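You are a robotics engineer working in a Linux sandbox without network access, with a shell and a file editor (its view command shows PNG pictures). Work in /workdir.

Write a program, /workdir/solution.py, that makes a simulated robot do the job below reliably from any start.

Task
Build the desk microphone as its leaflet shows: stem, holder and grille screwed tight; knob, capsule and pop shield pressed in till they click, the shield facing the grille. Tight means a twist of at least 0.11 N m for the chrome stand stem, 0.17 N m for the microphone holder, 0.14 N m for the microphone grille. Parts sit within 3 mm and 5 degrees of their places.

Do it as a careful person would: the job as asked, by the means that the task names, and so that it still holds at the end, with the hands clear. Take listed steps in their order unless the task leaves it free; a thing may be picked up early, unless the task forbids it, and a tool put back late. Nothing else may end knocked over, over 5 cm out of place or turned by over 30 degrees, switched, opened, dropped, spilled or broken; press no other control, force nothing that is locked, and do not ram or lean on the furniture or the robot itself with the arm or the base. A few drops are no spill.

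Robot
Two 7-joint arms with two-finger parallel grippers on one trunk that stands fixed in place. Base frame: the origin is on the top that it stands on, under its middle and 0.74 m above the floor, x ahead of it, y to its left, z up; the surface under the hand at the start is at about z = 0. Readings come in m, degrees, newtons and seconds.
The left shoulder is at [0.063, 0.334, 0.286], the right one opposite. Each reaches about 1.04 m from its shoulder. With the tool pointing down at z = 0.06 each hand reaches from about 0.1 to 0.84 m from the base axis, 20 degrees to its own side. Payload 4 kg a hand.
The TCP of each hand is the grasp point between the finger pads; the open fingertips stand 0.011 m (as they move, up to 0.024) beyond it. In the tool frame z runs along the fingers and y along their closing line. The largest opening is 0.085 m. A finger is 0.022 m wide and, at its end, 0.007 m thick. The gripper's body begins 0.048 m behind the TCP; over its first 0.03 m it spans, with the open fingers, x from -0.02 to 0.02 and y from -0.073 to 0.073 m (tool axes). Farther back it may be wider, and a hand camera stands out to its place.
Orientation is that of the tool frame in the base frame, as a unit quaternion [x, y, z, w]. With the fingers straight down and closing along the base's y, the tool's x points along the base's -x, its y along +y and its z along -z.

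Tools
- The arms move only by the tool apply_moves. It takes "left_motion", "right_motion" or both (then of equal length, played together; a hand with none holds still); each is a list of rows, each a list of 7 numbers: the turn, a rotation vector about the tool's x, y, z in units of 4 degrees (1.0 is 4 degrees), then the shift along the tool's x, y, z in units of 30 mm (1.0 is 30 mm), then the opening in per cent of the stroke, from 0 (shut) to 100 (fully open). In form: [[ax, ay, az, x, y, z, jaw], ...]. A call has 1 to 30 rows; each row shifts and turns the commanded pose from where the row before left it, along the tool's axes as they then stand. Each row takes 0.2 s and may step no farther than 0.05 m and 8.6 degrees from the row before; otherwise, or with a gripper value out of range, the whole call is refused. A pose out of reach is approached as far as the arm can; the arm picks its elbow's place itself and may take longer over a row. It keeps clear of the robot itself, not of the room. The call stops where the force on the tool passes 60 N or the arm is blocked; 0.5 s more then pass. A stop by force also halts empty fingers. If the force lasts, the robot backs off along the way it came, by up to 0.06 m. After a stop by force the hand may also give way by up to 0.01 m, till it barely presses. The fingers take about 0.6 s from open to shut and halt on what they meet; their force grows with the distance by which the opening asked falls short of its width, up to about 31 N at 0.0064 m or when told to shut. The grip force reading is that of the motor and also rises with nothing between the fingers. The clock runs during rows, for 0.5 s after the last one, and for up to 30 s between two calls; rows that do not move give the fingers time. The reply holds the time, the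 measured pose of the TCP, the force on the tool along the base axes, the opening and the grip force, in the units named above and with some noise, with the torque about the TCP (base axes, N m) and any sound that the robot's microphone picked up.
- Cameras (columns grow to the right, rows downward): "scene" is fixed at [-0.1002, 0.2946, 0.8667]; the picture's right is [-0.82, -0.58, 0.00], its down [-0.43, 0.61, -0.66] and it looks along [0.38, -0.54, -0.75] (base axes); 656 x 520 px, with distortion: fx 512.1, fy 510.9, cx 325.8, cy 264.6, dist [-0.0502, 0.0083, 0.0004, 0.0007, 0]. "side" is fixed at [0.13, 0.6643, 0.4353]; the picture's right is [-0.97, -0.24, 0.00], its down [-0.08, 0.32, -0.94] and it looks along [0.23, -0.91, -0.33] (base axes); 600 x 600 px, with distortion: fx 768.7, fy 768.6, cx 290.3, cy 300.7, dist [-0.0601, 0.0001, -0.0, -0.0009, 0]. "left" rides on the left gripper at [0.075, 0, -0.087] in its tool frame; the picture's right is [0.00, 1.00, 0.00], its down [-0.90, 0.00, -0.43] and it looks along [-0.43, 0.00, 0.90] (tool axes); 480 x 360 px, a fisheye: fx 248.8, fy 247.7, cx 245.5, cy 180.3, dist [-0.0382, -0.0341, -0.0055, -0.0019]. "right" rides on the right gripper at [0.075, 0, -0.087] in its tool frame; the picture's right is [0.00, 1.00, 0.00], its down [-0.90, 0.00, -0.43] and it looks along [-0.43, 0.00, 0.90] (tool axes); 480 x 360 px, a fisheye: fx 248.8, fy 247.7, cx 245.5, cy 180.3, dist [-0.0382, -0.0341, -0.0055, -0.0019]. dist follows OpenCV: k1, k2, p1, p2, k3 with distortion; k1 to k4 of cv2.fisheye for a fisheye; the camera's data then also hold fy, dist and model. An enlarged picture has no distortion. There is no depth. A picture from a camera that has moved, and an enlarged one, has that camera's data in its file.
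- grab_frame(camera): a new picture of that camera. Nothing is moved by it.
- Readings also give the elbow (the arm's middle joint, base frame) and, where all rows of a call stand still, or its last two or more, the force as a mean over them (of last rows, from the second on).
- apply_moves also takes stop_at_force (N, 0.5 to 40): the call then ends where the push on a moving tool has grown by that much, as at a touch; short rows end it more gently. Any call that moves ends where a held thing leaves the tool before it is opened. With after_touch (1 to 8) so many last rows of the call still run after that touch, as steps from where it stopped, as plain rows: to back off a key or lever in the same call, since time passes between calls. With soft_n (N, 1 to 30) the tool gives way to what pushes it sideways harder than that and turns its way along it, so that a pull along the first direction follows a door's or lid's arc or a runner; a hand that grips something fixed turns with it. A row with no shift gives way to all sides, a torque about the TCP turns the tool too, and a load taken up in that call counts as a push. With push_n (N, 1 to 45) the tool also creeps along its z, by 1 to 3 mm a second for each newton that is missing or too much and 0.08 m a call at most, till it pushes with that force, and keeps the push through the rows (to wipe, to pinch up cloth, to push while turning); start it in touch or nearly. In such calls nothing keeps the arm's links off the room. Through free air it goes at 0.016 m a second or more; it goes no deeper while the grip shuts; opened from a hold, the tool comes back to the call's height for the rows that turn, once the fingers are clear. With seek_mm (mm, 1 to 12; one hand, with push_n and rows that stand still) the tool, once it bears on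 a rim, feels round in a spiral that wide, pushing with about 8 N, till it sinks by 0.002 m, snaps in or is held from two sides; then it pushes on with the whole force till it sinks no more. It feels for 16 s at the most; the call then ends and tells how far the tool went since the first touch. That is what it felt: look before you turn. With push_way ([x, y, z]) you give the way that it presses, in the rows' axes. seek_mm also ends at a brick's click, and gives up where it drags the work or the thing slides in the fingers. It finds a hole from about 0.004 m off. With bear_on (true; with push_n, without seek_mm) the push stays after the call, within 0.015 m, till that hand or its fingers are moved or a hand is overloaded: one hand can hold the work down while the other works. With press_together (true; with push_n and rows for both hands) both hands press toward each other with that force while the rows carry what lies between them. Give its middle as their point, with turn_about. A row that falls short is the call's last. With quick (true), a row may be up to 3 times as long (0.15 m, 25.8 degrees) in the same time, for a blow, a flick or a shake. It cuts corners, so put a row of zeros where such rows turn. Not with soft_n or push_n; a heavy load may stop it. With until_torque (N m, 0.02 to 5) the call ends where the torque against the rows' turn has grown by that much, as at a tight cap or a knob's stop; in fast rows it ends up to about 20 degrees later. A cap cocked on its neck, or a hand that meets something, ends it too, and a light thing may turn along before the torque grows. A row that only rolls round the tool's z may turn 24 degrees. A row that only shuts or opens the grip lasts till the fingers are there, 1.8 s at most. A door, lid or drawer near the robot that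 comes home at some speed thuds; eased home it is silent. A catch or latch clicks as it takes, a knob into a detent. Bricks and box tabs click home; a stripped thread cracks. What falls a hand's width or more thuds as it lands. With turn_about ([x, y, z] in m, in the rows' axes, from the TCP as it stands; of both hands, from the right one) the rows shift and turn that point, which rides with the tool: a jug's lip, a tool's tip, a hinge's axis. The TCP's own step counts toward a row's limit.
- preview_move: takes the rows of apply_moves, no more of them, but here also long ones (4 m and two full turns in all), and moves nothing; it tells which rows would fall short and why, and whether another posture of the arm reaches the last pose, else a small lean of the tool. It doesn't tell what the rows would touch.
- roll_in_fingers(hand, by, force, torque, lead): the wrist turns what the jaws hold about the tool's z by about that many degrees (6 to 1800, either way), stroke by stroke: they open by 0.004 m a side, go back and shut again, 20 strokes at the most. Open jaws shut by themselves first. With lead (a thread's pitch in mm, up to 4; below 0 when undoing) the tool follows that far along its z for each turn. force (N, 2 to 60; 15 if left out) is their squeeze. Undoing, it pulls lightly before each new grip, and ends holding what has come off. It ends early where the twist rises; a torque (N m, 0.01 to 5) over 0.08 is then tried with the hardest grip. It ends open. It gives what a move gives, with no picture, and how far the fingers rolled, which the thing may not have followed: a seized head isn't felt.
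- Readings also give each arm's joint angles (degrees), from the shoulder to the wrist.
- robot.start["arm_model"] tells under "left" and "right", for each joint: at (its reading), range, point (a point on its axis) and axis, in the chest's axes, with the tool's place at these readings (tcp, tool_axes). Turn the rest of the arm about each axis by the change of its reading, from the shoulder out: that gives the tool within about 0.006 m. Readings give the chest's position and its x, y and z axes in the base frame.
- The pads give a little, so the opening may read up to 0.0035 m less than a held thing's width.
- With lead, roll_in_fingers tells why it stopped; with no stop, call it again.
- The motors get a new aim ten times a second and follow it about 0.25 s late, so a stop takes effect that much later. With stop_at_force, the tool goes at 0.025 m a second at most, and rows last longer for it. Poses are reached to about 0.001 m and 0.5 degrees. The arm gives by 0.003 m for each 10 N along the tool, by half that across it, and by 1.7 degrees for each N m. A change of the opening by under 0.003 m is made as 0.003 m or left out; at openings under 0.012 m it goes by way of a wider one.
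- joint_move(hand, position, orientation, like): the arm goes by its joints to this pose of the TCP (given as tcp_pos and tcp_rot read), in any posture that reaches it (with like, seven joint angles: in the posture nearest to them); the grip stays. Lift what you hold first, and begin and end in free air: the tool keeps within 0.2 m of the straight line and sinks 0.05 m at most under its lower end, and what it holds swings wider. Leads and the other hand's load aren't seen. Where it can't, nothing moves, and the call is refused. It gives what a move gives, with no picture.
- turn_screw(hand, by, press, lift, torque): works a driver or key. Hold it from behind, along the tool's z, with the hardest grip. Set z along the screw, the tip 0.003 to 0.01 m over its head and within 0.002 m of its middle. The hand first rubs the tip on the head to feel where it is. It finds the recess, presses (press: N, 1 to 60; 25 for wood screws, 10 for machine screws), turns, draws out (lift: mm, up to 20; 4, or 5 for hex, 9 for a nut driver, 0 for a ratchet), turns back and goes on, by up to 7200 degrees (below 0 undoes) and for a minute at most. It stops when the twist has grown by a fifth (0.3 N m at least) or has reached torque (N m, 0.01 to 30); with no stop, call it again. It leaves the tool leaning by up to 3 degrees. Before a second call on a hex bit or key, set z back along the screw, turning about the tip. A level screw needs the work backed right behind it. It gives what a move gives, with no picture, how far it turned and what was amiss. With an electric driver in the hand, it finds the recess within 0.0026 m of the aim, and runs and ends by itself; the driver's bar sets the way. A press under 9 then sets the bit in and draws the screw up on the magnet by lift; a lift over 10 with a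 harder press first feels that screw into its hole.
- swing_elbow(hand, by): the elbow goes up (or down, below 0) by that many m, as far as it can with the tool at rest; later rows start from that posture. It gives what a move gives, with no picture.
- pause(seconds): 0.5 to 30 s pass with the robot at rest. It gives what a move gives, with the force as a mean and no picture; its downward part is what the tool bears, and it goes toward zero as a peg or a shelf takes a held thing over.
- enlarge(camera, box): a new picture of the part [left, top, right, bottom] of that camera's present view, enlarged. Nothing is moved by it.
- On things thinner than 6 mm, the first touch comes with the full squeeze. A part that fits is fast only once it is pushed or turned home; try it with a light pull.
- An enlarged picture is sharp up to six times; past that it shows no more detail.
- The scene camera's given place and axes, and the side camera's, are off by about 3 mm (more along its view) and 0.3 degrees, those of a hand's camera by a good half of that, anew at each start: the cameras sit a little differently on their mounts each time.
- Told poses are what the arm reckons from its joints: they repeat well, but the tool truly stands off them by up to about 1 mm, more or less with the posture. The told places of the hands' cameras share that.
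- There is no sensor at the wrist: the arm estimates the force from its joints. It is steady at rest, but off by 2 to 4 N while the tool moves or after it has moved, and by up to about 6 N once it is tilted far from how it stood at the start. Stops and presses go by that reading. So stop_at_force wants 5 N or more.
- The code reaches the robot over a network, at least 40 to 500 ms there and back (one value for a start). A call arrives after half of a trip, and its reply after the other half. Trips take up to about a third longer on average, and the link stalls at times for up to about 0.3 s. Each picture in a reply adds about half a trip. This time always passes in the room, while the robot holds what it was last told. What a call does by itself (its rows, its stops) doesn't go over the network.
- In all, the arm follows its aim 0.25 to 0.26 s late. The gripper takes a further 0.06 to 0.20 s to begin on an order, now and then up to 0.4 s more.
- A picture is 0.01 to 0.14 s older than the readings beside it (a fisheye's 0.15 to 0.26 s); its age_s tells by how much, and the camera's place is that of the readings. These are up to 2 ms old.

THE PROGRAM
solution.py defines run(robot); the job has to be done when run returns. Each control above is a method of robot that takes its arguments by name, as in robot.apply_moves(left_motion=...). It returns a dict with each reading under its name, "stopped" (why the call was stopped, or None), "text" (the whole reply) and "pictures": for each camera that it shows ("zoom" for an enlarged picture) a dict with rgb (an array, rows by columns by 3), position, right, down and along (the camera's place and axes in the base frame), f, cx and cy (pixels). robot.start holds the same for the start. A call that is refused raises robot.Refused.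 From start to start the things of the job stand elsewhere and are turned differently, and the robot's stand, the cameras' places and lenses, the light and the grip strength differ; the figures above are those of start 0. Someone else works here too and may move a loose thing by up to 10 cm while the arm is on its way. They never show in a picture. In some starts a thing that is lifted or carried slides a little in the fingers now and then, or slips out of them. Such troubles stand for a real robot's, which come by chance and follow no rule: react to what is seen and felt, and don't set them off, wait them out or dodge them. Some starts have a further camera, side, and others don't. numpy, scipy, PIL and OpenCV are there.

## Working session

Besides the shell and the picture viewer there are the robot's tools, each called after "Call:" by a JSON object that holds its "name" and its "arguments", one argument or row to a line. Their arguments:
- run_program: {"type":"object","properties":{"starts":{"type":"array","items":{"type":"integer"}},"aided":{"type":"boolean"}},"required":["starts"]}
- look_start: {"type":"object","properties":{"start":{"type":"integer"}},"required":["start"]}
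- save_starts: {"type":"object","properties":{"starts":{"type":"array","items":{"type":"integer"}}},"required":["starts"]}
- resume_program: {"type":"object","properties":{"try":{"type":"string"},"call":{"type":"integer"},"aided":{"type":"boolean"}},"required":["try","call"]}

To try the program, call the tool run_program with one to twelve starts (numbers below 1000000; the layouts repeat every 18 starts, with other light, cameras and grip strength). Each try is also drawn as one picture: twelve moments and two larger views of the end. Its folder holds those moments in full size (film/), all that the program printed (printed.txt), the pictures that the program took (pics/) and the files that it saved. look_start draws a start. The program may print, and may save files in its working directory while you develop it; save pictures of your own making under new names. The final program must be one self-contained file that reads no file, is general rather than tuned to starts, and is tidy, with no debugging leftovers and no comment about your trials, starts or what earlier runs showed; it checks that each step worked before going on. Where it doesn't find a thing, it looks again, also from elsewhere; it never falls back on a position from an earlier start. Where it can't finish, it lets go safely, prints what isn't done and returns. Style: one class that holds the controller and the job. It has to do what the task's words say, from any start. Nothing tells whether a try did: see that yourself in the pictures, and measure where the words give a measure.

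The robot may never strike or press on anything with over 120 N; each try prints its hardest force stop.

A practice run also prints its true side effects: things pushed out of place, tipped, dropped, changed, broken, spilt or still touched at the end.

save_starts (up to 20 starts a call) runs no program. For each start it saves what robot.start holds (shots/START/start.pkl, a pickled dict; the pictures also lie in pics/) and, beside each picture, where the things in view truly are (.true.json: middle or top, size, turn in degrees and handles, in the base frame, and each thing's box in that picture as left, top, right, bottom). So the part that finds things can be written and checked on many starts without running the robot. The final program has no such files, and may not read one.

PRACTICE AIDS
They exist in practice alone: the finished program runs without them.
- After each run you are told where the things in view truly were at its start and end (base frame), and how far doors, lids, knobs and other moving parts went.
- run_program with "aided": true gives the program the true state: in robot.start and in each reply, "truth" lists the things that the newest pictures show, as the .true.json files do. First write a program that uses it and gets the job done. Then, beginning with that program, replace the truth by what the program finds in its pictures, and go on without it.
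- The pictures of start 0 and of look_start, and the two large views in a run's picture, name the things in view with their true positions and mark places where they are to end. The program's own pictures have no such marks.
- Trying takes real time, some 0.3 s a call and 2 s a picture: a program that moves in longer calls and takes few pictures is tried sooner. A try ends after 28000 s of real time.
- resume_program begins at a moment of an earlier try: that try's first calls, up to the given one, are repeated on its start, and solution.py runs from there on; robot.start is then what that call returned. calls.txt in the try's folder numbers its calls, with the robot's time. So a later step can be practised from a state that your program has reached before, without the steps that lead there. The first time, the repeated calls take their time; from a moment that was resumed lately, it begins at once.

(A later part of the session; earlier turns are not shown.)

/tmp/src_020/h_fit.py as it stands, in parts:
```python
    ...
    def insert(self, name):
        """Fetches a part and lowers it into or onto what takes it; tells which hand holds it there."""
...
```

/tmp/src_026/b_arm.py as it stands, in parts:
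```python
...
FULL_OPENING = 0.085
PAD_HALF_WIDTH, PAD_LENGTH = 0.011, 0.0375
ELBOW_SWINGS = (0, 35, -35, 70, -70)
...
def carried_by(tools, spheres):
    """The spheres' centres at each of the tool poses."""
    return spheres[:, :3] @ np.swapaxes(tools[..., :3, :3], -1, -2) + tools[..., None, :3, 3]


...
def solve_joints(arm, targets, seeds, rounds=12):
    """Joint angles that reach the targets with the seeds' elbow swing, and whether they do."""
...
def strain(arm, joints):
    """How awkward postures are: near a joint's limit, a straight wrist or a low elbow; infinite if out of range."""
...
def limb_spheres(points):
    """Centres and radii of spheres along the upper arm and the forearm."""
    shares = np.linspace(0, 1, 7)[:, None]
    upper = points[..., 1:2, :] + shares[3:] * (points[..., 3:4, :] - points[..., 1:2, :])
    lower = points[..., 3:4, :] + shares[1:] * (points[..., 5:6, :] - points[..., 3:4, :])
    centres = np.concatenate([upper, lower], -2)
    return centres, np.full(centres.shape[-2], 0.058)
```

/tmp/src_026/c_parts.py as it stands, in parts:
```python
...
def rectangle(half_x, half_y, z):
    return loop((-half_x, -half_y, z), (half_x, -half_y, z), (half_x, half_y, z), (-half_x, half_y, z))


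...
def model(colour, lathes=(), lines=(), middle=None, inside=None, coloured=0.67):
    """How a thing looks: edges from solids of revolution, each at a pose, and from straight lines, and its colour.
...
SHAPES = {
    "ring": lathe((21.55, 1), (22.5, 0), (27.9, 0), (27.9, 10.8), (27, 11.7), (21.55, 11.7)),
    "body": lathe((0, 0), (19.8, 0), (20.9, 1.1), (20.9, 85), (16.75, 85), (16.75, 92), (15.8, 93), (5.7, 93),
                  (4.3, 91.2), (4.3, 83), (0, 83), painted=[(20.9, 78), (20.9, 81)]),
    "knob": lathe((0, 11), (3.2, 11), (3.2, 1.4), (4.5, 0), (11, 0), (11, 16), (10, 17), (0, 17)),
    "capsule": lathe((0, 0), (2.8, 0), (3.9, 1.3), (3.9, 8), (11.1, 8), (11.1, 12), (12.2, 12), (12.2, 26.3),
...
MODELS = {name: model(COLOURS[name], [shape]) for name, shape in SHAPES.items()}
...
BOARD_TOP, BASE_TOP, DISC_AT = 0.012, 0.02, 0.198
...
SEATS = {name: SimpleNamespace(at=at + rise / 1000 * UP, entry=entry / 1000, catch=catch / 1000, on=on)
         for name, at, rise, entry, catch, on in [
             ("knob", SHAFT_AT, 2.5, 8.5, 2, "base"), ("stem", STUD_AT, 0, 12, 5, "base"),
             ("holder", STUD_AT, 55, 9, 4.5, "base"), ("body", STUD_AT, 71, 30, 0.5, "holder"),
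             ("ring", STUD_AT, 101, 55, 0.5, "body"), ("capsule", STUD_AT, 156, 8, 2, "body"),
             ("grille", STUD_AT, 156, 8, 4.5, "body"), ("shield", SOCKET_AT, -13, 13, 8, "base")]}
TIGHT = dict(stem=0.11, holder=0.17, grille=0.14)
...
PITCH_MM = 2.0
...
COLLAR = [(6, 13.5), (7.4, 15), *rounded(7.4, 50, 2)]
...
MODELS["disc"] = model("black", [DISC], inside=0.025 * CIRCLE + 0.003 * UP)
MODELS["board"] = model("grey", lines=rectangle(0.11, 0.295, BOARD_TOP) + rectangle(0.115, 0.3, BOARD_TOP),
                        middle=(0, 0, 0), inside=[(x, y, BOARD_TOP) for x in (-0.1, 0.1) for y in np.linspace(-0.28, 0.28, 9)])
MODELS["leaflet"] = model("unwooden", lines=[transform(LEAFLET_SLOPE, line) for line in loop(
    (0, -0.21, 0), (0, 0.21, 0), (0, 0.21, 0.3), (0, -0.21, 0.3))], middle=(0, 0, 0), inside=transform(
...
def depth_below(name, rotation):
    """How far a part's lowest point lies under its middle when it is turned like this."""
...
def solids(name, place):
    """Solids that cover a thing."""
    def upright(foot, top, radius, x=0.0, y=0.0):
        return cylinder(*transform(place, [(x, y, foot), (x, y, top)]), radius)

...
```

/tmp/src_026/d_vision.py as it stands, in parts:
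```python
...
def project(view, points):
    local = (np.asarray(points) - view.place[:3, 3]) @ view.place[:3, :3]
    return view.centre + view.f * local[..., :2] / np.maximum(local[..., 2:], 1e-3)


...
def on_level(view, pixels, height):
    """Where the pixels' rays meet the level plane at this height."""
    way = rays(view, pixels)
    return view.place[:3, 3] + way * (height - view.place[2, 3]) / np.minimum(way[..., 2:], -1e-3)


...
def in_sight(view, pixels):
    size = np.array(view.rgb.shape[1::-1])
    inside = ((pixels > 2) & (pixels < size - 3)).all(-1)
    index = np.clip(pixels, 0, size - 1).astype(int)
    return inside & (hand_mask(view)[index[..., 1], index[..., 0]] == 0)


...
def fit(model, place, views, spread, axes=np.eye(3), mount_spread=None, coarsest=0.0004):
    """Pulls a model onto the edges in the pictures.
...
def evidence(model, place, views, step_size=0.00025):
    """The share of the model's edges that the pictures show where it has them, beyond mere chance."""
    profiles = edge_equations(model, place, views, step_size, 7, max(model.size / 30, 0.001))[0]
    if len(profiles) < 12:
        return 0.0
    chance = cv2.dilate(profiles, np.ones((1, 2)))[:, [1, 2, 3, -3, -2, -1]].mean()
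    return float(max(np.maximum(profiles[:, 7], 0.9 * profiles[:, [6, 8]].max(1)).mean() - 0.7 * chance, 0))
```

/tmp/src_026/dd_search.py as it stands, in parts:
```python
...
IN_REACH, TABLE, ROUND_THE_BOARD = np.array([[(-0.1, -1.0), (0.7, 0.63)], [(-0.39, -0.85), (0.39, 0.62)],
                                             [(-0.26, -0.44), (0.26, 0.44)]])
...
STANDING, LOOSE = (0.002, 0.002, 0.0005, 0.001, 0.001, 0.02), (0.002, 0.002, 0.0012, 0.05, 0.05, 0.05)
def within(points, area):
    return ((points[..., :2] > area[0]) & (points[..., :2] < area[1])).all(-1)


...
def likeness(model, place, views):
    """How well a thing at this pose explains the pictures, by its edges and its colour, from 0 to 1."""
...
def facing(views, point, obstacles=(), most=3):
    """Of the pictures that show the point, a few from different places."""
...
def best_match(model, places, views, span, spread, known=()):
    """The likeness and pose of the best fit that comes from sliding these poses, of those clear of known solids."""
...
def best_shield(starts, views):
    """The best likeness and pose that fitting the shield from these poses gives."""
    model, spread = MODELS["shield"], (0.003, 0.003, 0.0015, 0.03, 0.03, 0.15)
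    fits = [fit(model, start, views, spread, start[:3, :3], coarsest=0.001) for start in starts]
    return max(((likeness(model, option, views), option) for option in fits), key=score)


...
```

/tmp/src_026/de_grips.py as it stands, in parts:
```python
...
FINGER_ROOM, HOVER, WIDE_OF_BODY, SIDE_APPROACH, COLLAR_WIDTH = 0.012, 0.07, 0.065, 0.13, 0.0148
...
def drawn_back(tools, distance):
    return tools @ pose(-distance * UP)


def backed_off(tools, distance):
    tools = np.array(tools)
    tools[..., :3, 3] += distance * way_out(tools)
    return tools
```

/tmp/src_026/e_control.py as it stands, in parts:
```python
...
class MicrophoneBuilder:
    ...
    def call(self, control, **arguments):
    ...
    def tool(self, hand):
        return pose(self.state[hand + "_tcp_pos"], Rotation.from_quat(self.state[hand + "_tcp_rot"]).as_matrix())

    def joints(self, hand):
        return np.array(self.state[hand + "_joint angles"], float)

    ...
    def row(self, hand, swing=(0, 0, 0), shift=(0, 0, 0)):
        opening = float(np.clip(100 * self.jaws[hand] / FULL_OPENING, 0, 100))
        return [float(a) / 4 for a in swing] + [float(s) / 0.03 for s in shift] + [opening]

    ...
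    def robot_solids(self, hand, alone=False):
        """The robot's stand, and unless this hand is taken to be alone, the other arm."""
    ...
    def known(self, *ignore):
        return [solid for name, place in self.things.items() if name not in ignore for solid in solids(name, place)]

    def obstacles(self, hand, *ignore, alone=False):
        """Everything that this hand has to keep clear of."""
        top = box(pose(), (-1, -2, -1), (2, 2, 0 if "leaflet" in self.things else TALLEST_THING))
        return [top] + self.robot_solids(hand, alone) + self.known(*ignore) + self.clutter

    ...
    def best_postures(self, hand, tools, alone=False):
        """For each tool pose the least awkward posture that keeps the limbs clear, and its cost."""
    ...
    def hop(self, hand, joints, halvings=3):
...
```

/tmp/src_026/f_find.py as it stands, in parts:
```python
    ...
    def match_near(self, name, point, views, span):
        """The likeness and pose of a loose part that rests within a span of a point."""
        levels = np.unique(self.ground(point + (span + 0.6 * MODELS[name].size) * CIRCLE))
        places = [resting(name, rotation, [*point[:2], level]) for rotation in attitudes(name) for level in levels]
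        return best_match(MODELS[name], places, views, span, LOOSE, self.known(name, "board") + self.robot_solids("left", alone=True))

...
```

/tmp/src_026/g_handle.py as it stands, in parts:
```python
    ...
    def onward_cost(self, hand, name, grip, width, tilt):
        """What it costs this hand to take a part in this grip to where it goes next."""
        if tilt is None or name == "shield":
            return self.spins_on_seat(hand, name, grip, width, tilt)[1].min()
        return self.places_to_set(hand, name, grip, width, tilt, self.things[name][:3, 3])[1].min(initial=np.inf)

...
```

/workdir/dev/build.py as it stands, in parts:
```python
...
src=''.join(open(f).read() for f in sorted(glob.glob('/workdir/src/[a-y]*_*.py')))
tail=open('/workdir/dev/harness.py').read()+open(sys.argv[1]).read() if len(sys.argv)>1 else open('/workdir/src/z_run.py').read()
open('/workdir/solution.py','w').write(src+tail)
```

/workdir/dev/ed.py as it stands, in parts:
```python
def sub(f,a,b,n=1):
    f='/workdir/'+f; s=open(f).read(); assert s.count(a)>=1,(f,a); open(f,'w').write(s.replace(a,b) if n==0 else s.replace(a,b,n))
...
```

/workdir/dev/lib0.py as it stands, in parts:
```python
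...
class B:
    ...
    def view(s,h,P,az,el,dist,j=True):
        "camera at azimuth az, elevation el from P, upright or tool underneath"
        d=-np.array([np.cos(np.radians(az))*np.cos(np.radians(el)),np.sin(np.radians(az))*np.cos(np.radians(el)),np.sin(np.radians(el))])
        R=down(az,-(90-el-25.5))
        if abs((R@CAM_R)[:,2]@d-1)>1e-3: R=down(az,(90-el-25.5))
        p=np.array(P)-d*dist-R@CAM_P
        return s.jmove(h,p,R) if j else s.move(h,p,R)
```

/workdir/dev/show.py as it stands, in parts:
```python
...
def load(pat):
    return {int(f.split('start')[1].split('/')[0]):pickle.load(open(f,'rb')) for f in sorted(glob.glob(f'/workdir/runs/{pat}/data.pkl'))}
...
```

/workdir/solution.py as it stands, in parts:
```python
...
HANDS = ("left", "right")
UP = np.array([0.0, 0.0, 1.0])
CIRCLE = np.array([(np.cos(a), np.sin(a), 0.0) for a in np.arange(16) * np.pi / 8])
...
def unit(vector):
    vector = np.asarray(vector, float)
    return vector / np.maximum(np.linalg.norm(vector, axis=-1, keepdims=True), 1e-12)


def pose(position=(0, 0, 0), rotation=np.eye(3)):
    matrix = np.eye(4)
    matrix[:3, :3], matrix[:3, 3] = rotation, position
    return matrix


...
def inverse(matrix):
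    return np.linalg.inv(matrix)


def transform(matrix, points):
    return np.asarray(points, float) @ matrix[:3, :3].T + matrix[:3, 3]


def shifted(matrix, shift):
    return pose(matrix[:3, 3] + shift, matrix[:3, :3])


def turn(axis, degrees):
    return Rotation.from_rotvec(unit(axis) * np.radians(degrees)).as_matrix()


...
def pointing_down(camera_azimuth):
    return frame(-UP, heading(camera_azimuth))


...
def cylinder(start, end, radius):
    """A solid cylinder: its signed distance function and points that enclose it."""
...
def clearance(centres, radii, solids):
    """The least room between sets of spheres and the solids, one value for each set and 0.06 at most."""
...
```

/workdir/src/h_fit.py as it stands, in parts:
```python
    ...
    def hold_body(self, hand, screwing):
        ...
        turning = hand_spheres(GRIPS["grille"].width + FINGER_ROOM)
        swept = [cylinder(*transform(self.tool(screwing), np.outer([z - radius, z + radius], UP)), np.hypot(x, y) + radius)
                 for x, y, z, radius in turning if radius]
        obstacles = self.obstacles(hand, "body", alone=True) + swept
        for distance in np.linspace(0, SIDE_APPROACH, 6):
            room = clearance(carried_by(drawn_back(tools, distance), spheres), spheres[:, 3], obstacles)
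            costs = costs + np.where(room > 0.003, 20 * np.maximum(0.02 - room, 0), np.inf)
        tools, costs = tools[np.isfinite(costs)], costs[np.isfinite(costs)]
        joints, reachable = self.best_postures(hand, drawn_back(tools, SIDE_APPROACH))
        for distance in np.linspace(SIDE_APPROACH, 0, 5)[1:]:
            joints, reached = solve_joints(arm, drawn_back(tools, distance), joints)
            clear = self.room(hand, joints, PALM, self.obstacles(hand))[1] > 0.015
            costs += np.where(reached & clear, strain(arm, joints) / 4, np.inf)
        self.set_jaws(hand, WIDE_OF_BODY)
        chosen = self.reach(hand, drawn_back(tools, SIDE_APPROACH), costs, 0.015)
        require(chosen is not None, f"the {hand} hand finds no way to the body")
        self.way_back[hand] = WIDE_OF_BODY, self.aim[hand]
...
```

```bash
cd /workdir && python3 - <<'E'
import glob,re
for f in sorted(glob.glob('src/*.py')):
    for i,l in enumerate(open(f).read().split('\n')):
        if len(l)>120: print(f[4:-3],i+1,l)
E
cat dev/ed.py
```

```text
b_arm 109     flipped, reached_flipped = solve_joints(arm, repeated, plain * [1, 1, 1, 1, 1, -1, 1] + [0, 0, 0, 0, 180, 0, 180], 6)
b_arm 135     sound = reached.all() and np.isfinite(strain(arm, joints[1:-1])).all() and np.abs(np.diff(joints, axis=0)).max() < 55
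c_parts 56     return SimpleNamespace(colour=colour, lathes=lathes, lines=list(lines), middle=middle, inside=inside, coloured=coloured,
c_parts 103 MODELS["collar"] = model("black", [lathe((0, 0), (2.8, 0), (3.9, 1.3), (3.9, 13.5), *COLLAR, (0, 50))], middle=(0, 0, 0.032))
c_parts 106                         middle=(0, 0, 0), inside=[(x, y, BOARD_TOP) for x in (-0.1, 0.1) for y in np.linspace(-0.28, 0.28, 9)])
c_parts 165         return [upright(0, 0.17, 0.0075), cylinder(*transform(place, [(-0.007, 0, DISC_AT), (0.007, 0, DISC_AT)]), 0.04)]
d_vision 8     return np.array([lens["cx"], lens["cy"]]) + np.array([lens["f"], lens.get("fy", lens["f"])]) * bent * unit(local[:2])
d_vision 107     radii, heights = np.concatenate([radii, along[:, 0], along[:, 0]]), np.concatenate([heights, along[:, 1], along[:, 1]])
d_vision 112     tangents = np.column_stack([slopes[:, 0] * cos - round_rim * sin, slopes[:, 0] * sin + round_rim * cos, slopes[:, 1]])
d_vision 183             slope = np.column_stack([normals, -(normals * local[:, :2]).sum(1) / local[:, 2]]) * view.f / local[:, 2:] / step
d_vision 230         place = pose(middle + axes @ change[:3], Rotation.from_rotvec(axes @ change[3:6]).as_matrix()) @ shifted(place, -middle)
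dd_search 52     contrast = [np.linalg.norm(right * c + down * s, axis=2) / brightness for c, s, _ in map(heading, np.arange(8) * 22.5)]
dd_search 79             inside = np.clip(np.round(project(small, transform(place, model.inside))), 0, len(small.rgb) - 1).astype(int)
dd_search 113         blots = cv2.GaussianBlur(shown, (0, 0), width / shrink) - 0.7 * cv2.GaussianBlur(shown, (0, 0), 3 * width / shrink)
dd_search 115         found += zip(blots[rows, columns], on_level(view, np.column_stack([columns, rows]) * shrink + shrink // 2, height))
dd_search 118         if within(point, IN_REACH) and all(np.linalg.norm(point - other) > 0.5 * model.size + 0.008 for other in points):
dd_search 197         best = max(best, best_shield([start @ spin for start in (place, *leans[:8:2]) for spin in spins[1:]], views), key=score)
dd_search 206     stripes = carried_by(places, np.array([(0, y, z) for y in (0, -0.013, 0.013) for z in np.linspace(0.018, 0.12, 12)]))
dd_search 246     shown = [view for view in views if in_sight(view, project(view, grid[row, max(column - 50, 0):column + 50])).sum() > 25]
de_grips 10              ring=(56, 0, 11, 2.5), capsule=(24.5, 12, 26, 11.5), grille=(41, 12, 38, 15), shield=(6, 0, 0, 212)).items()}
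de_grips 29     """How far the hand comes under the lowest point of a part that it sets down at this tilt, for grips alike in turn."""
e_control 159             if not reached or np.abs(higher - steps[-1]).max() > 14 or abs(higher[5]) < 8 or np.isinf(strain(arm, higher)):
e_control 201             return halvings > 0 and all(self.hop(hand, end, halvings - 1) for end in ((self.joints(hand) + joints) / 2, joints))
e_control 269                                opening=self.width(hand), robot=self.robot_solids(hand), blinds=blinds, blurred={}, covered=None,
f_find 10                     views += [self.shoot(hand, np.array([x, y + aside, 0]), 0.17) for x in (0.17, 0.42) for aside in (-0.12, 0.12)]
f_find 17         over = [pose(base[:3, 3] + height * UP, pointing_down(way)) for height in (0.16, 0.2) for way in range(0, 360, 30)]
f_find 72         return best_match(MODELS[name], places, views, span, LOOSE, self.known(name, "board") + self.robot_solids("left", alone=True))
f_find 76         return sum(other == name and np.linalg.norm(point - middle_of(name, place)) < 0.03 for other, point in self.decoys)
f_find 79         """Yields the likeness and pose of each thing that may be this loose part, and whether it was seen from one side only."""
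f_find 89             for point, shown in [(point, shown) for point in points[:20] if (shown := facing(views, point, blinds))][:7]:
f_find 133         marks, blinds = middle + 0.6 * min(size, 0.03) * CIRCLE[::4], self.obstacles("left", name, "board", alone=True)[1:]
f_find 146         efforts = {hand: (self.best_postures(hand, tools[::5], alone=True)[1] + costs[::5]).min() + abs(self.tool(hand)[1, 3])
f_find 170                 seen, place = max((likeness(model, place, views), place), self.match_near(name, middle, views, 0.018), key=score)
f_find 189             fits = [fit(model, shifted(seat, rise * UP), views, LOOSE) for rise in np.arange(0, SEATS[name].entry + 0.004, 0.004)]
f_find 203         level = min((0, BOARD_TOP, BOARD_TOP + BASE_TOP), key=lambda z: abs(middle[2] - depth_below(name, place[:3, :3]) - z))
g_handle 11         costs = np.where(room > 0.001, costs + 300 * np.maximum(0.004 - room, 0) + 30 * np.maximum(0.02 - room, 0), np.inf)
g_handle 13             costs += 100 * np.maximum(0.025 - clearance(centres, spheres[:, 3], solids("shield", self.things["shield"])), 0)
g_handle 15         order = order[np.sort(np.unique(grips[order, :3, :3].round(3).reshape(-1, 9) + 0.0, axis=0, return_index=True)[1])]
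g_handle 17             order = order[clearance(carried_by(backed_off(tools[order], distance), spheres), spheres[:, 3], obstacles) > least]
g_handle 32         room = clearance(grid[:, None] + np.outer([0.012, 0.05, 0.13, 0.22], UP), np.array([0.045, 0.045, 0.07, 0.07]), others)
g_handle 35         cost = (30 * (0.06 - room) + 1.5 * np.linalg.norm(grid - near, axis=1) + 2 * np.linalg.norm(grid - self.things["base"][:3, 3], axis=1)
g_handle 50         places = np.array([resting(name, turn(UP, way) @ rotation, spot) for spot in spots for way in range(0, 360, 20)])
g_handle 60             cost += np.where(room > 0.02, np.minimum(*[self.best_postures(side, tools, alone=True)[1] for side in HANDS]), np.inf)
g_handle 86         for (tilt, width, grips, costs), finger_room in ((c, room) for c in choices for room in (FINGER_ROOM, FINGER_ROOM / 2)):
g_handle 95                 options += [(cost[k] + self.onward_cost(hand, name, grips[k], width, tilt) / 2, hand, grips[k], joints[k])
g_handle 140         """Sees how the part sits in the fingers now, as it may slide or turn between the pads; tells if that is clear."""
g_handle 143         model, spread = MODELS[load.name if load.name in SHAPES else "collar"], (0.001, 0.0003, 0.001, 0.003, 0.03, 0.003)
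g_handle 147         rare_slips = list(product([view.tool[:3, :3] @ (x, 0, z) for x, z in product(np.arange(-0.012, 0.013, 0.004), repeat=2)],
g_handle 150             spread, rare_slips = (0.001, 0.001, 1e-4, 1e-4, 1e-4, 1e-4), [(0, swing) for swing in np.arange(-12, 12.1, 0.5)]
g_handle 154                 start = shifted(view.tool @ pads @ pose(rotation=turn((0, 1, 0), swing)) @ inverse(pads) @ load.place, shift)
g_handle 156                 best = max(best, (evidence(model, place, [view]) * (0.9 if np.any(shift) or swing else 1), place), key=score)
g_handle 177         """Sets the held part down at a free spot, at the tilt that its grip was chosen for; the shield in its socket."""
h_fit 49                 self.call("apply_moves", **{hand + "_motion": [self.row(hand, shift=self.aim[hand][2, :3] * (push - 2) / 2400)]})
h_fit 94         swept = [cylinder(*transform(self.tool(screwing), np.outer([z - radius, z + radius], UP)), np.hypot(x, y) + radius)
h_fit 129             stop = self.call("roll_in_fingers", hand=hand, by=720, lead=PITCH_MM, force=15, torque=1.45 * TIGHT[name])["stopped"]
def sub(f,a,b,n=1):
    f='/workdir/'+f; s=open(f).read(); assert s.count(a)>=1,(f,a); open(f,'w').write(s.replace(a,b) if n==0 else s.replace(a,b,n))
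def cut(f,start,end,new):
    f='/workdir/'+f; s=open(f).read(); i=s.index(start); j=s.index(end,i) if end else len(s); open(f,'w').write(s[:i]+new+s[j:])
```

```bash
cd /workdir && cp solution.py /tmp/final_before.py && cat > /tmp/wrap.py <<'E'
import glob,io,tokenize,sys
sys.path.insert(0,'/workdir/dev')
from ed import sub
sub('src/b_arm.py','PAD_HALF_WIDTH, PAD_LENGTH = 0.011, 0.0375','PAD_HALF_WIDTH = 0.011')
sub('src/h_fit.py','joints, reachable = self.best_postures(hand, drawn_back(tools, SIDE_APPROACH))','joints = self.best_postures(hand, drawn_back(tools, SIDE_APPROACH))[0]')
sub('src/b_arm.py','''    flipped, reached_flipped = solve_joints(arm, repeated, plain * [1, 1, 1, 1, 1, -1, 1] + [0, 0, 0, 0, 180, 0, 180], 6)''',
'''    wrist_flipped = plain * [1, 1, 1, 1, 1, -1, 1] + [0, 0, 0, 0, 180, 0, 180]
    flipped, reached_flipped = solve_joints(arm, repeated, wrist_flipped, 6)''')
sub('src/b_arm.py','''    sound = reached.all() and np.isfinite(strain(arm, joints[1:-1])).all() and np.abs(np.diff(joints, axis=0)).max() < 55
    return joints if sound else''','''    sound = reached.all() and np.isfinite(strain(arm, joints[1:-1])).all()
    return joints if sound and np.abs(np.diff(joints, axis=0)).max() < 55 else''')
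sub('src/d_vision.py','''    return np.array([lens["cx"], lens["cy"]]) + np.array([lens["f"], lens.get("fy", lens["f"])]) * bent * unit(local[:2])''',
'''    focal = np.array([lens["f"], lens.get("fy", lens["f"])])
    return np.array([lens["cx"], lens["cy"]]) + focal * bent * unit(local[:2])''')
sub('src/d_vision.py','''    radii, heights = np.concatenate([radii, along[:, 0], along[:, 0]]), np.concatenate([heights, along[:, 1], along[:, 1]])''',
'''    radii = np.concatenate([radii, along[:, 0], along[:, 0]])
    heights = np.concatenate([heights, along[:, 1], along[:, 1]])''')
sub('src/d_vision.py','''            slope = np.column_stack([normals, -(normals * local[:, :2]).sum(1) / local[:, 2]]) * view.f / local[:, 2:] / step
''','''            slope = np.column_stack([normals, -(normals * local[:, :2]).sum(1) / local[:, 2]])
            slope = slope * view.f / local[:, 2:] / step
''')
sub('src/d_vision.py','''        place = pose(middle + axes @ change[:3], Rotation.from_rotvec(axes @ change[3:6]).as_matrix()) @ shifted(place, -middle)''',
'''        swing = Rotation.from_rotvec(axes @ change[3:6]).as_matrix()
        place = pose(middle + axes @ change[:3], swing) @ shifted(place, -middle)''')
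sub('src/dd_search.py','''            inside = np.clip(np.round(project(small, transform(place, model.inside))), 0, len(small.rgb) - 1).astype(int)''',
'''            inside = np.round(project(small, transform(place, model.inside)))
            inside = np.clip(inside, 0, len(small.rgb) - 1).astype(int)''')
sub('src/dd_search.py','''        blots = cv2.GaussianBlur(shown, (0, 0), width / shrink) - 0.7 * cv2.GaussianBlur(shown, (0, 0), 3 * width / shrink)''',
'''        blots = cv2.GaussianBlur(shown, (0, 0), width / shrink)
        blots = blots - 0.7 * cv2.GaussianBlur(shown, (0, 0), 3 * width / shrink)''')
sub('src/dd_search.py','''        found += zip(blots[rows, columns], on_level(view, np.column_stack([columns, rows]) * shrink + shrink // 2, height))''',
'''        pixels = np.column_stack([columns, rows]) * shrink + shrink // 2
        found += zip(blots[rows, columns], on_level(view, pixels, height))''')
sub('src/dd_search.py','''        if within(point, IN_REACH) and all(np.linalg.norm(point - other) > 0.5 * model.size + 0.008 for other in points):''',
'''        apart = all(np.linalg.norm(point - other) > 0.5 * model.size + 0.008 for other in points)
        if apart and within(point, IN_REACH):''')
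sub('src/dd_search.py','''        best = max(best, best_shield([start @ spin for start in (place, *leans[:8:2]) for spin in spins[1:]], views), key=score)''',
'''        starts = [start @ spin for start in (place, *leans[:8:2]) for spin in spins[1:]]
        best = max(best, best_shield(starts, views), key=score)''')
sub('src/dd_search.py','''    stripes = carried_by(places, np.array([(0, y, z) for y in (0, -0.013, 0.013) for z in np.linspace(0.018, 0.12, 12)]))''',
'''    along_rod = np.linspace(0.018, 0.12, 12)
    stripes = carried_by(places, np.array([(0, y, z) for y in (0, -0.013, 0.013) for z in along_rod]))''')
sub('src/dd_search.py','''    shown = [view for view in views if in_sight(view, project(view, grid[row, max(column - 50, 0):column + 50])).sum() > 25]''',
'''    edge = grid[row, max(column - 50, 0):column + 50]
    shown = [view for view in views if in_sight(view, project(view, edge)).sum() > 25]''')
sub('src/de_grips.py','''"""How far the hand comes under the lowest point of a part that it sets down at this tilt, for grips alike in turn."""''',
'''"""How far the hand comes under a part that it sets down at this tilt, for grips alike in turn."""''')
sub('src/e_control.py','''            if not reached or np.abs(higher - steps[-1]).max() > 14 or abs(higher[5]) < 8 or np.isinf(strain(arm, higher)):''',
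'''            jumps = np.abs(higher - steps[-1]).max() > 14
            if not reached or jumps or abs(higher[5]) < 8 or np.isinf(strain(arm, higher)):''')
sub('src/e_control.py','''            return halvings > 0 and all(self.hop(hand, end, halvings - 1) for end in ((self.joints(hand) + joints) / 2, joints))''',
'''            halfway = (self.joints(hand) + joints) / 2
            return halvings > 0 and all(self.hop(hand, end, halvings - 1) for end in (halfway, joints))''')
sub('src/e_control.py','''                               opening=self.width(hand), robot=self.robot_solids(hand), blinds=blinds, blurred={}, covered=None,
                               carried=[solid.corners for solid in solids(load.name, load.place)] if load else [])''',
'''                               opening=self.width(hand), robot=self.robot_solids(hand), blinds=blinds,
                               carried=[solid.corners for solid in solids(load.name, load.place)] if load else [],
                               blurred={}, covered=None)''')
sub('src/f_find.py','''        return best_match(MODELS[name], places, views, span, LOOSE, self.known(name, "board") + self.robot_solids("left", alone=True))''',
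'''        known = self.known(name, "board") + self.robot_solids("left", alone=True)
        return best_match(MODELS[name], places, views, span, LOOSE, known)''')
sub('src/f_find.py','''"""Yields the likeness and pose of each thing that may be this loose part, and whether it was seen from one side only."""''',
'''"""Yields the likeness and pose of each thing that may be this part, and whether only one side showed it."""''')
sub('src/f_find.py','''            for point, shown in [(point, shown) for point in points[:20] if (shown := facing(views, point, blinds))][:7]:''',
'''            in_view = [(point, shown) for point in points[:20] if (shown := facing(views, point, blinds))]
            for point, shown in in_view[:7]:''')
sub('src/f_find.py','''        marks, blinds = middle + 0.6 * min(size, 0.03) * CIRCLE[::4], self.obstacles("left", name, "board", alone=True)[1:]''',
'''        marks = middle + 0.6 * min(size, 0.03) * CIRCLE[::4]
        blinds = self.obstacles("left", name, "board", alone=True)[1:]''')
sub('src/f_find.py','''        efforts = {hand: (self.best_postures(hand, tools[::5], alone=True)[1] + costs[::5]).min() + abs(self.tool(hand)[1, 3])
                   for hand in HANDS}''','''        efforts = {hand: (self.best_postures(hand, tools[::5], alone=True)[1] + costs[::5]).min()
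                   + abs(self.tool(hand)[1, 3]) for hand in HANDS}''')
sub('src/f_find.py','''                seen, place = max((likeness(model, place, views), place), self.match_near(name, middle, views, 0.018), key=score)''',
'''                seen, place = max((likeness(model, place, views), place),
                                  self.match_near(name, middle, views, 0.018), key=score)''')
sub('src/f_find.py','''            fits = [fit(model, shifted(seat, rise * UP), views, LOOSE) for rise in np.arange(0, SEATS[name].entry + 0.004, 0.004)]''',
'''            rises = np.arange(0, SEATS[name].entry + 0.004, 0.004)
            fits = [fit(model, shifted(seat, rise * UP), views, LOOSE) for rise in rises]''')
sub('src/f_find.py','''        level = min((0, BOARD_TOP, BOARD_TOP + BASE_TOP), key=lambda z: abs(middle[2] - depth_below(name, place[:3, :3]) - z))''',
'''        lowest = middle[2] - depth_below(name, place[:3, :3])
        level = min((0, BOARD_TOP, BOARD_TOP + BASE_TOP), key=lambda z: abs(lowest - z))''')
sub('src/g_handle.py','''        costs = np.where(room > 0.001, costs + 300 * np.maximum(0.004 - room, 0) + 30 * np.maximum(0.02 - room, 0), np.inf)''',
'''        costs = costs + 300 * np.maximum(0.004 - room, 0) + 30 * np.maximum(0.02 - room, 0)
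        costs = np.where(room > 0.001, costs, np.inf)''')
sub('src/g_handle.py','''            costs += 100 * np.maximum(0.025 - clearance(centres, spheres[:, 3], solids("shield", self.things["shield"])), 0)''',
'''            room = clearance(centres, spheres[:, 3], solids("shield", self.things["shield"]))
            costs += 100 * np.maximum(0.025 - room, 0)''')
sub('src/g_handle.py','''        order = order[np.sort(np.unique(grips[order, :3, :3].round(3).reshape(-1, 9) + 0.0, axis=0, return_index=True)[1])]''',
'''        pointings = grips[order, :3, :3].round(3).reshape(-1, 9) + 0.0
        order = order[np.sort(np.unique(pointings, axis=0, return_index=True)[1])]''')
sub('src/g_handle.py','''            order = order[clearance(carried_by(backed_off(tools[order], distance), spheres), spheres[:, 3], obstacles) > least]''',
'''            centres = carried_by(backed_off(tools[order], distance), spheres)
            order = order[clearance(centres, spheres[:, 3], obstacles) > least]''')
sub('src/g_handle.py','''        room = clearance(grid[:, None] + np.outer([0.012, 0.05, 0.13, 0.22], UP), np.array([0.045, 0.045, 0.07, 0.07]), others)''',
'''        overhead = grid[:, None] + np.outer([0.012, 0.05, 0.13, 0.22], UP)
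        room = clearance(overhead, np.array([0.045, 0.045, 0.07, 0.07]), others)''')
sub('src/g_handle.py','''        cost = (30 * (0.06 - room) + 1.5 * np.linalg.norm(grid - near, axis=1) + 2 * np.linalg.norm(grid - self.things["base"][:3, 3], axis=1)
''','''        cost = (30 * (0.06 - room) + 1.5 * np.linalg.norm(grid - near, axis=1)
                + 2 * np.linalg.norm(grid - self.things["base"][:3, 3], axis=1)
''')
sub('src/g_handle.py','''            cost += np.where(room > 0.02, np.minimum(*[self.best_postures(side, tools, alone=True)[1] for side in HANDS]), np.inf)''',
'''            easiest = np.minimum(*[self.best_postures(side, tools, alone=True)[1] for side in HANDS])
            cost += np.where(room > 0.02, easiest, np.inf)''')
sub('src/g_handle.py','''        for (tilt, width, grips, costs), finger_room in ((c, room) for c in choices for room in (FINGER_ROOM, FINGER_ROOM / 2)):''',
'''        roomy_first = ((choice, room) for choice in choices for room in (FINGER_ROOM, FINGER_ROOM / 2))
        for (tilt, width, grips, costs), finger_room in roomy_first:''')
sub('src/g_handle.py','''                options += [(cost[k] + self.onward_cost(hand, name, grips[k], width, tilt) / 2, hand, grips[k], joints[k])
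                            for k in''','''                options += [(cost[k] + self.onward_cost(hand, name, grips[k], width, tilt) / 2,
                             hand, grips[k], joints[k]) for k in''')
sub('src/g_handle.py','''"""Sees how the part sits in the fingers now, as it may slide or turn between the pads; tells if that is clear."""''',
'''"""Sees how the part sits in the fingers now, as it may slide or turn in them; tells if that is clear."""''')
sub('src/g_handle.py','''        model, spread = MODELS[load.name if load.name in SHAPES else "collar"], (0.001, 0.0003, 0.001, 0.003, 0.03, 0.003)''',
'''        model = MODELS[load.name if load.name in SHAPES else "collar"]
        spread = (0.001, 0.0003, 0.001, 0.003, 0.03, 0.003)''')
sub('src/g_handle.py','''        rare_slips = list(product([view.tool[:3, :3] @ (x, 0, z) for x, z in product(np.arange(-0.012, 0.013, 0.004), repeat=2)],
                                  (0, -12, 12)))''','''        any_way = [view.tool[:3, :3] @ (x, 0, z) for x, z in product(np.arange(-0.012, 0.013, 0.004), repeat=2)]
        rare_slips = list(product(any_way, (0, -12, 12)))''')
sub('src/g_handle.py','''            spread, rare_slips = (0.001, 0.001, 1e-4, 1e-4, 1e-4, 1e-4), [(0, swing) for swing in np.arange(-12, 12.1, 0.5)]
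            slips = [(0, swing) for swing in np.arange(-5, 5.1, 0.5)]''','''            spread = (0.001, 0.001, 1e-4, 1e-4, 1e-4, 1e-4)
            slips = [(0, swing) for swing in np.arange(-5, 5.1, 0.5)]
            rare_slips = [(0, swing) for swing in np.arange(-12, 12.1, 0.5)]''')
sub('src/g_handle.py','''                start = shifted(view.tool @ pads @ pose(rotation=turn((0, 1, 0), swing)) @ inverse(pads) @ load.place, shift)
                place = fit(model, start, [view], spread, view.tool[:3, :3])
                best = max(best, (evidence(model, place, [view]) * (0.9 if np.any(shift) or swing else 1), place), key=score)''',
'''                start = view.tool @ pads @ pose(rotation=turn((0, 1, 0), swing)) @ inverse(pads) @ load.place
                place = fit(model, shifted(start, shift), [view], spread, view.tool[:3, :3])
                seen = evidence(model, place, [view]) * (0.9 if np.any(shift) or swing else 1)
                best = max(best, (seen, place), key=score)''')
sub('src/g_handle.py','''"""Sets the held part down at a free spot, at the tilt that its grip was chosen for; the shield in its socket."""''',
'''"""Sets the held part down at a free spot, at the tilt that its grip is for; the shield in its socket."""''')
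sub('src/h_fit.py','''                self.call("apply_moves", **{hand + "_motion": [self.row(hand, shift=self.aim[hand][2, :3] * (push - 2) / 2400)]})''',
'''                row = self.row(hand, shift=self.aim[hand][2, :3] * (push - 2) / 2400)
                self.call("apply_moves", **{hand + "_motion": [row]})''')
sub('src/h_fit.py','''            stop = self.call("roll_in_fingers", hand=hand, by=720, lead=PITCH_MM, force=15, torque=1.45 * TIGHT[name])["stopped"]''',
'''            stop = self.call("roll_in_fingers", hand=hand, by=720, lead=PITCH_MM, force=15,
                             torque=1.45 * TIGHT[name])["stopped"]''')
sub('src/h_fit.py','''        swept = [cylinder(*transform(self.tool(screwing), np.outer([z - radius, z + radius], UP)), np.hypot(x, y) + radius)
                 for x''','''        swept = [cylinder(*transform(self.tool(screwing), np.outer([z - radius, z + radius], UP)),
                          np.hypot(x, y) + radius) for x''')
sub('src/c_parts.py','''    return SimpleNamespace(colour=colour, lathes=lathes, lines=list(lines), middle=middle, inside=inside, coloured=coloured,
                           size=''','''    return SimpleNamespace(colour=colour, lathes=lathes, lines=list(lines), middle=middle, inside=inside,
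                           coloured=coloured, size=''')
sub('src/c_parts.py','''*COLLAR, (0, 50))], middle=(0, 0, 0.032))''','''*COLLAR, (0, 50))],
                         middle=(0, 0, 0.032))''')
sub('src/c_parts.py','''rectangle(0.115, 0.3, BOARD_TOP),
                        middle=(0, 0, 0), inside=''','''rectangle(0.115, 0.3, BOARD_TOP),
                        middle=(0, 0, 0),
                        inside=''')
sub('src/c_parts.py','''        return [upright(0, 0.17, 0.0075), cylinder(''','''        return [upright(0, 0.17, 0.0075),
                cylinder(''')
sub('src/d_vision.py','''    tangents = np.column_stack([slopes[:, 0] * cos - round_rim * sin, slopes[:, 0] * sin + round_rim * cos, slopes[:, 1]])''',
'''    tangents = np.column_stack([slopes[:, 0] * cos - round_rim * sin, slopes[:, 0] * sin + round_rim * cos,
                                slopes[:, 1]])''')
sub('src/dd_search.py',''' / brightness for c, s, _ in map''',''' / brightness
                for c, s, _ in map''')
sub('src/de_grips.py','''grille=(41, 12, 38, 15), shield=''','''grille=(41, 12, 38, 15),
             shield=''')
sub('src/f_find.py','''0.17) for x in (0.17, 0.42) for aside''','''0.17)
                              for x in (0.17, 0.42) for aside''')
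sub('src/f_find.py','''pointing_down(way)) for height in (0.16, 0.2)''','''pointing_down(way))
                for height in (0.16, 0.2)''')
sub('src/f_find.py','''< 0.03 for other, point in self.decoys)''','''< 0.03
                   for other, point in self.decoys)''')
sub('src/g_handle.py','''rotation, spot) for spot in spots for way''','''rotation, spot)
                           for spot in spots for way''')
sub('src/b_arm.py','''    return centres, np.full(centres.shape[-2], 0.058)

''','''    return centres, np.full(centres.shape[-2], 0.058)
''')
E
python3 /tmp/wrap.py && python3 dev/build.py && python3 /tmp/lint.py | grep -v 'undefined top'; awk 'length>120{print FILENAME": "FNR": "$0}' solution.py; grep -n -B3 -A2 '^# -----' solution.py | cat -A | cut -c1-90 | head -70; diff /tmp/final_before.py solution.py | grep -c '^[<>]'
```

```text
unused top ['run']
unused methods []
unused in matches {'total'}
stored attrs unused set()
Counter({115: 42, 120: 4})
19-score = itemgetter(0)$
20-$
21-$
22:# ---------------------------------------------------------------- geometry$
23-$
24-def unit(vector):$
--$
136-            room[near] = np.minimum(room[near], (solid.distance(centres[near]) - radii
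137-    return room$
138-$
139:# ---------------------------------------------------------------- arm and hand$
140-$
141-CAMERA_MOUNT = pose([0.075, 0, -0.087], np.array([[0, 1, 0], [-0.9026, 0, -0.4305], [-
--$
308-    return centres, np.full(centres.shape[-2], 0.058)$
309-$
310-$
311:# ---------------------------------------------------------------- the things$
312-$
313-def lathe(*profile, painted=(), mirrors=()):$
--$
476-                cylinder(*transform(place, [(-0.007, 0, DISC_AT), (0.007, 0, DISC_AT)]
477-    return [upright(0, SHAPES[name].height, SHAPES[name].radius)]$
478-$
479:# ---------------------------------------------------------------- seeing edges$
480-$
481-def lens_pixel(lens, local):$
--$
725-    return float(max(np.maximum(profiles[:, 7], 0.9 * profiles[:, [6, 8]].max(1)).mean
726-$
727-$
728:# ---------------------------------------------------------------- finding things$
729-$
730-IN_REACH, TABLE, ROUND_THE_BOARD = np.array([[(-0.1, -1.0), (0.7, 0.63)], [(-0.39, -0.
--$
992-    return grid[cloth > 0.7 * np.maximum(seen, 1)]$
993-$
994-$
995:# ---------------------------------------------------------------- grips$
996-$
997-# For each part: the width that the pads close on, the stretch of its height that they
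--$
1142-    return tools$
1143-$
1144-$
1145:# ---------------------------------------------------------------- the robot and its 
1146-$
1147-TALLEST_THING, STAIR, STEADYING_HAND = 0.28, 0.02, "left"$
175
```

```bash
cd /workdir && printf '\n' >> src/a_geometry.py && printf '\n' >> src/c_parts.py && python3 dev/build.py && python3 - <<'E'
import re
s=open('/workdir/solution.py').read()
print([m.start() for m in re.finditer(r'[^\n]\n\n# ----',s)], [m.start() for m in re.finditer(r'\n\n\n\n',s)])
print([ (s[:m.start()].count('\n')+2) for m in re.finditer(r'[^\n]\n    def ',s)])
print(re.findall(r'open\(|pickle|import os|truth|print\([^\n]*',s))
print([l for l in s.split('\n') if l.strip().startswith('#') and '-----' not in l])
import importlib.util
sp=importlib.util.spec_from_file_location('s','/workdir/solution.py'); m=importlib.util.module_from_spec(sp); sp.loader.exec_module(m); print('ok',len(s.split('\n')))
E
```

```text
[] []
[462, 857]
['print(f"Trouble with the {name}: {trouble}.")', 'print(f"Trouble: {trouble}.")', 'print(f"Not done: fitting the {\', \'.join(undone)}." if undone else "The microphone is built.")']
['# For each part, in the order of the leaflet: where its foot ends up on the base, how far over that seat it first meets', '# the rim of what takes it, how far over it its thread or catch then bears it, and what shows best where the seat is.', '# For each part: the width that the pads close on, the stretch of its height that they may take, and how high', '# over its foot the fingertips stand when it is held from above to be fitted.']
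ok 2111
```

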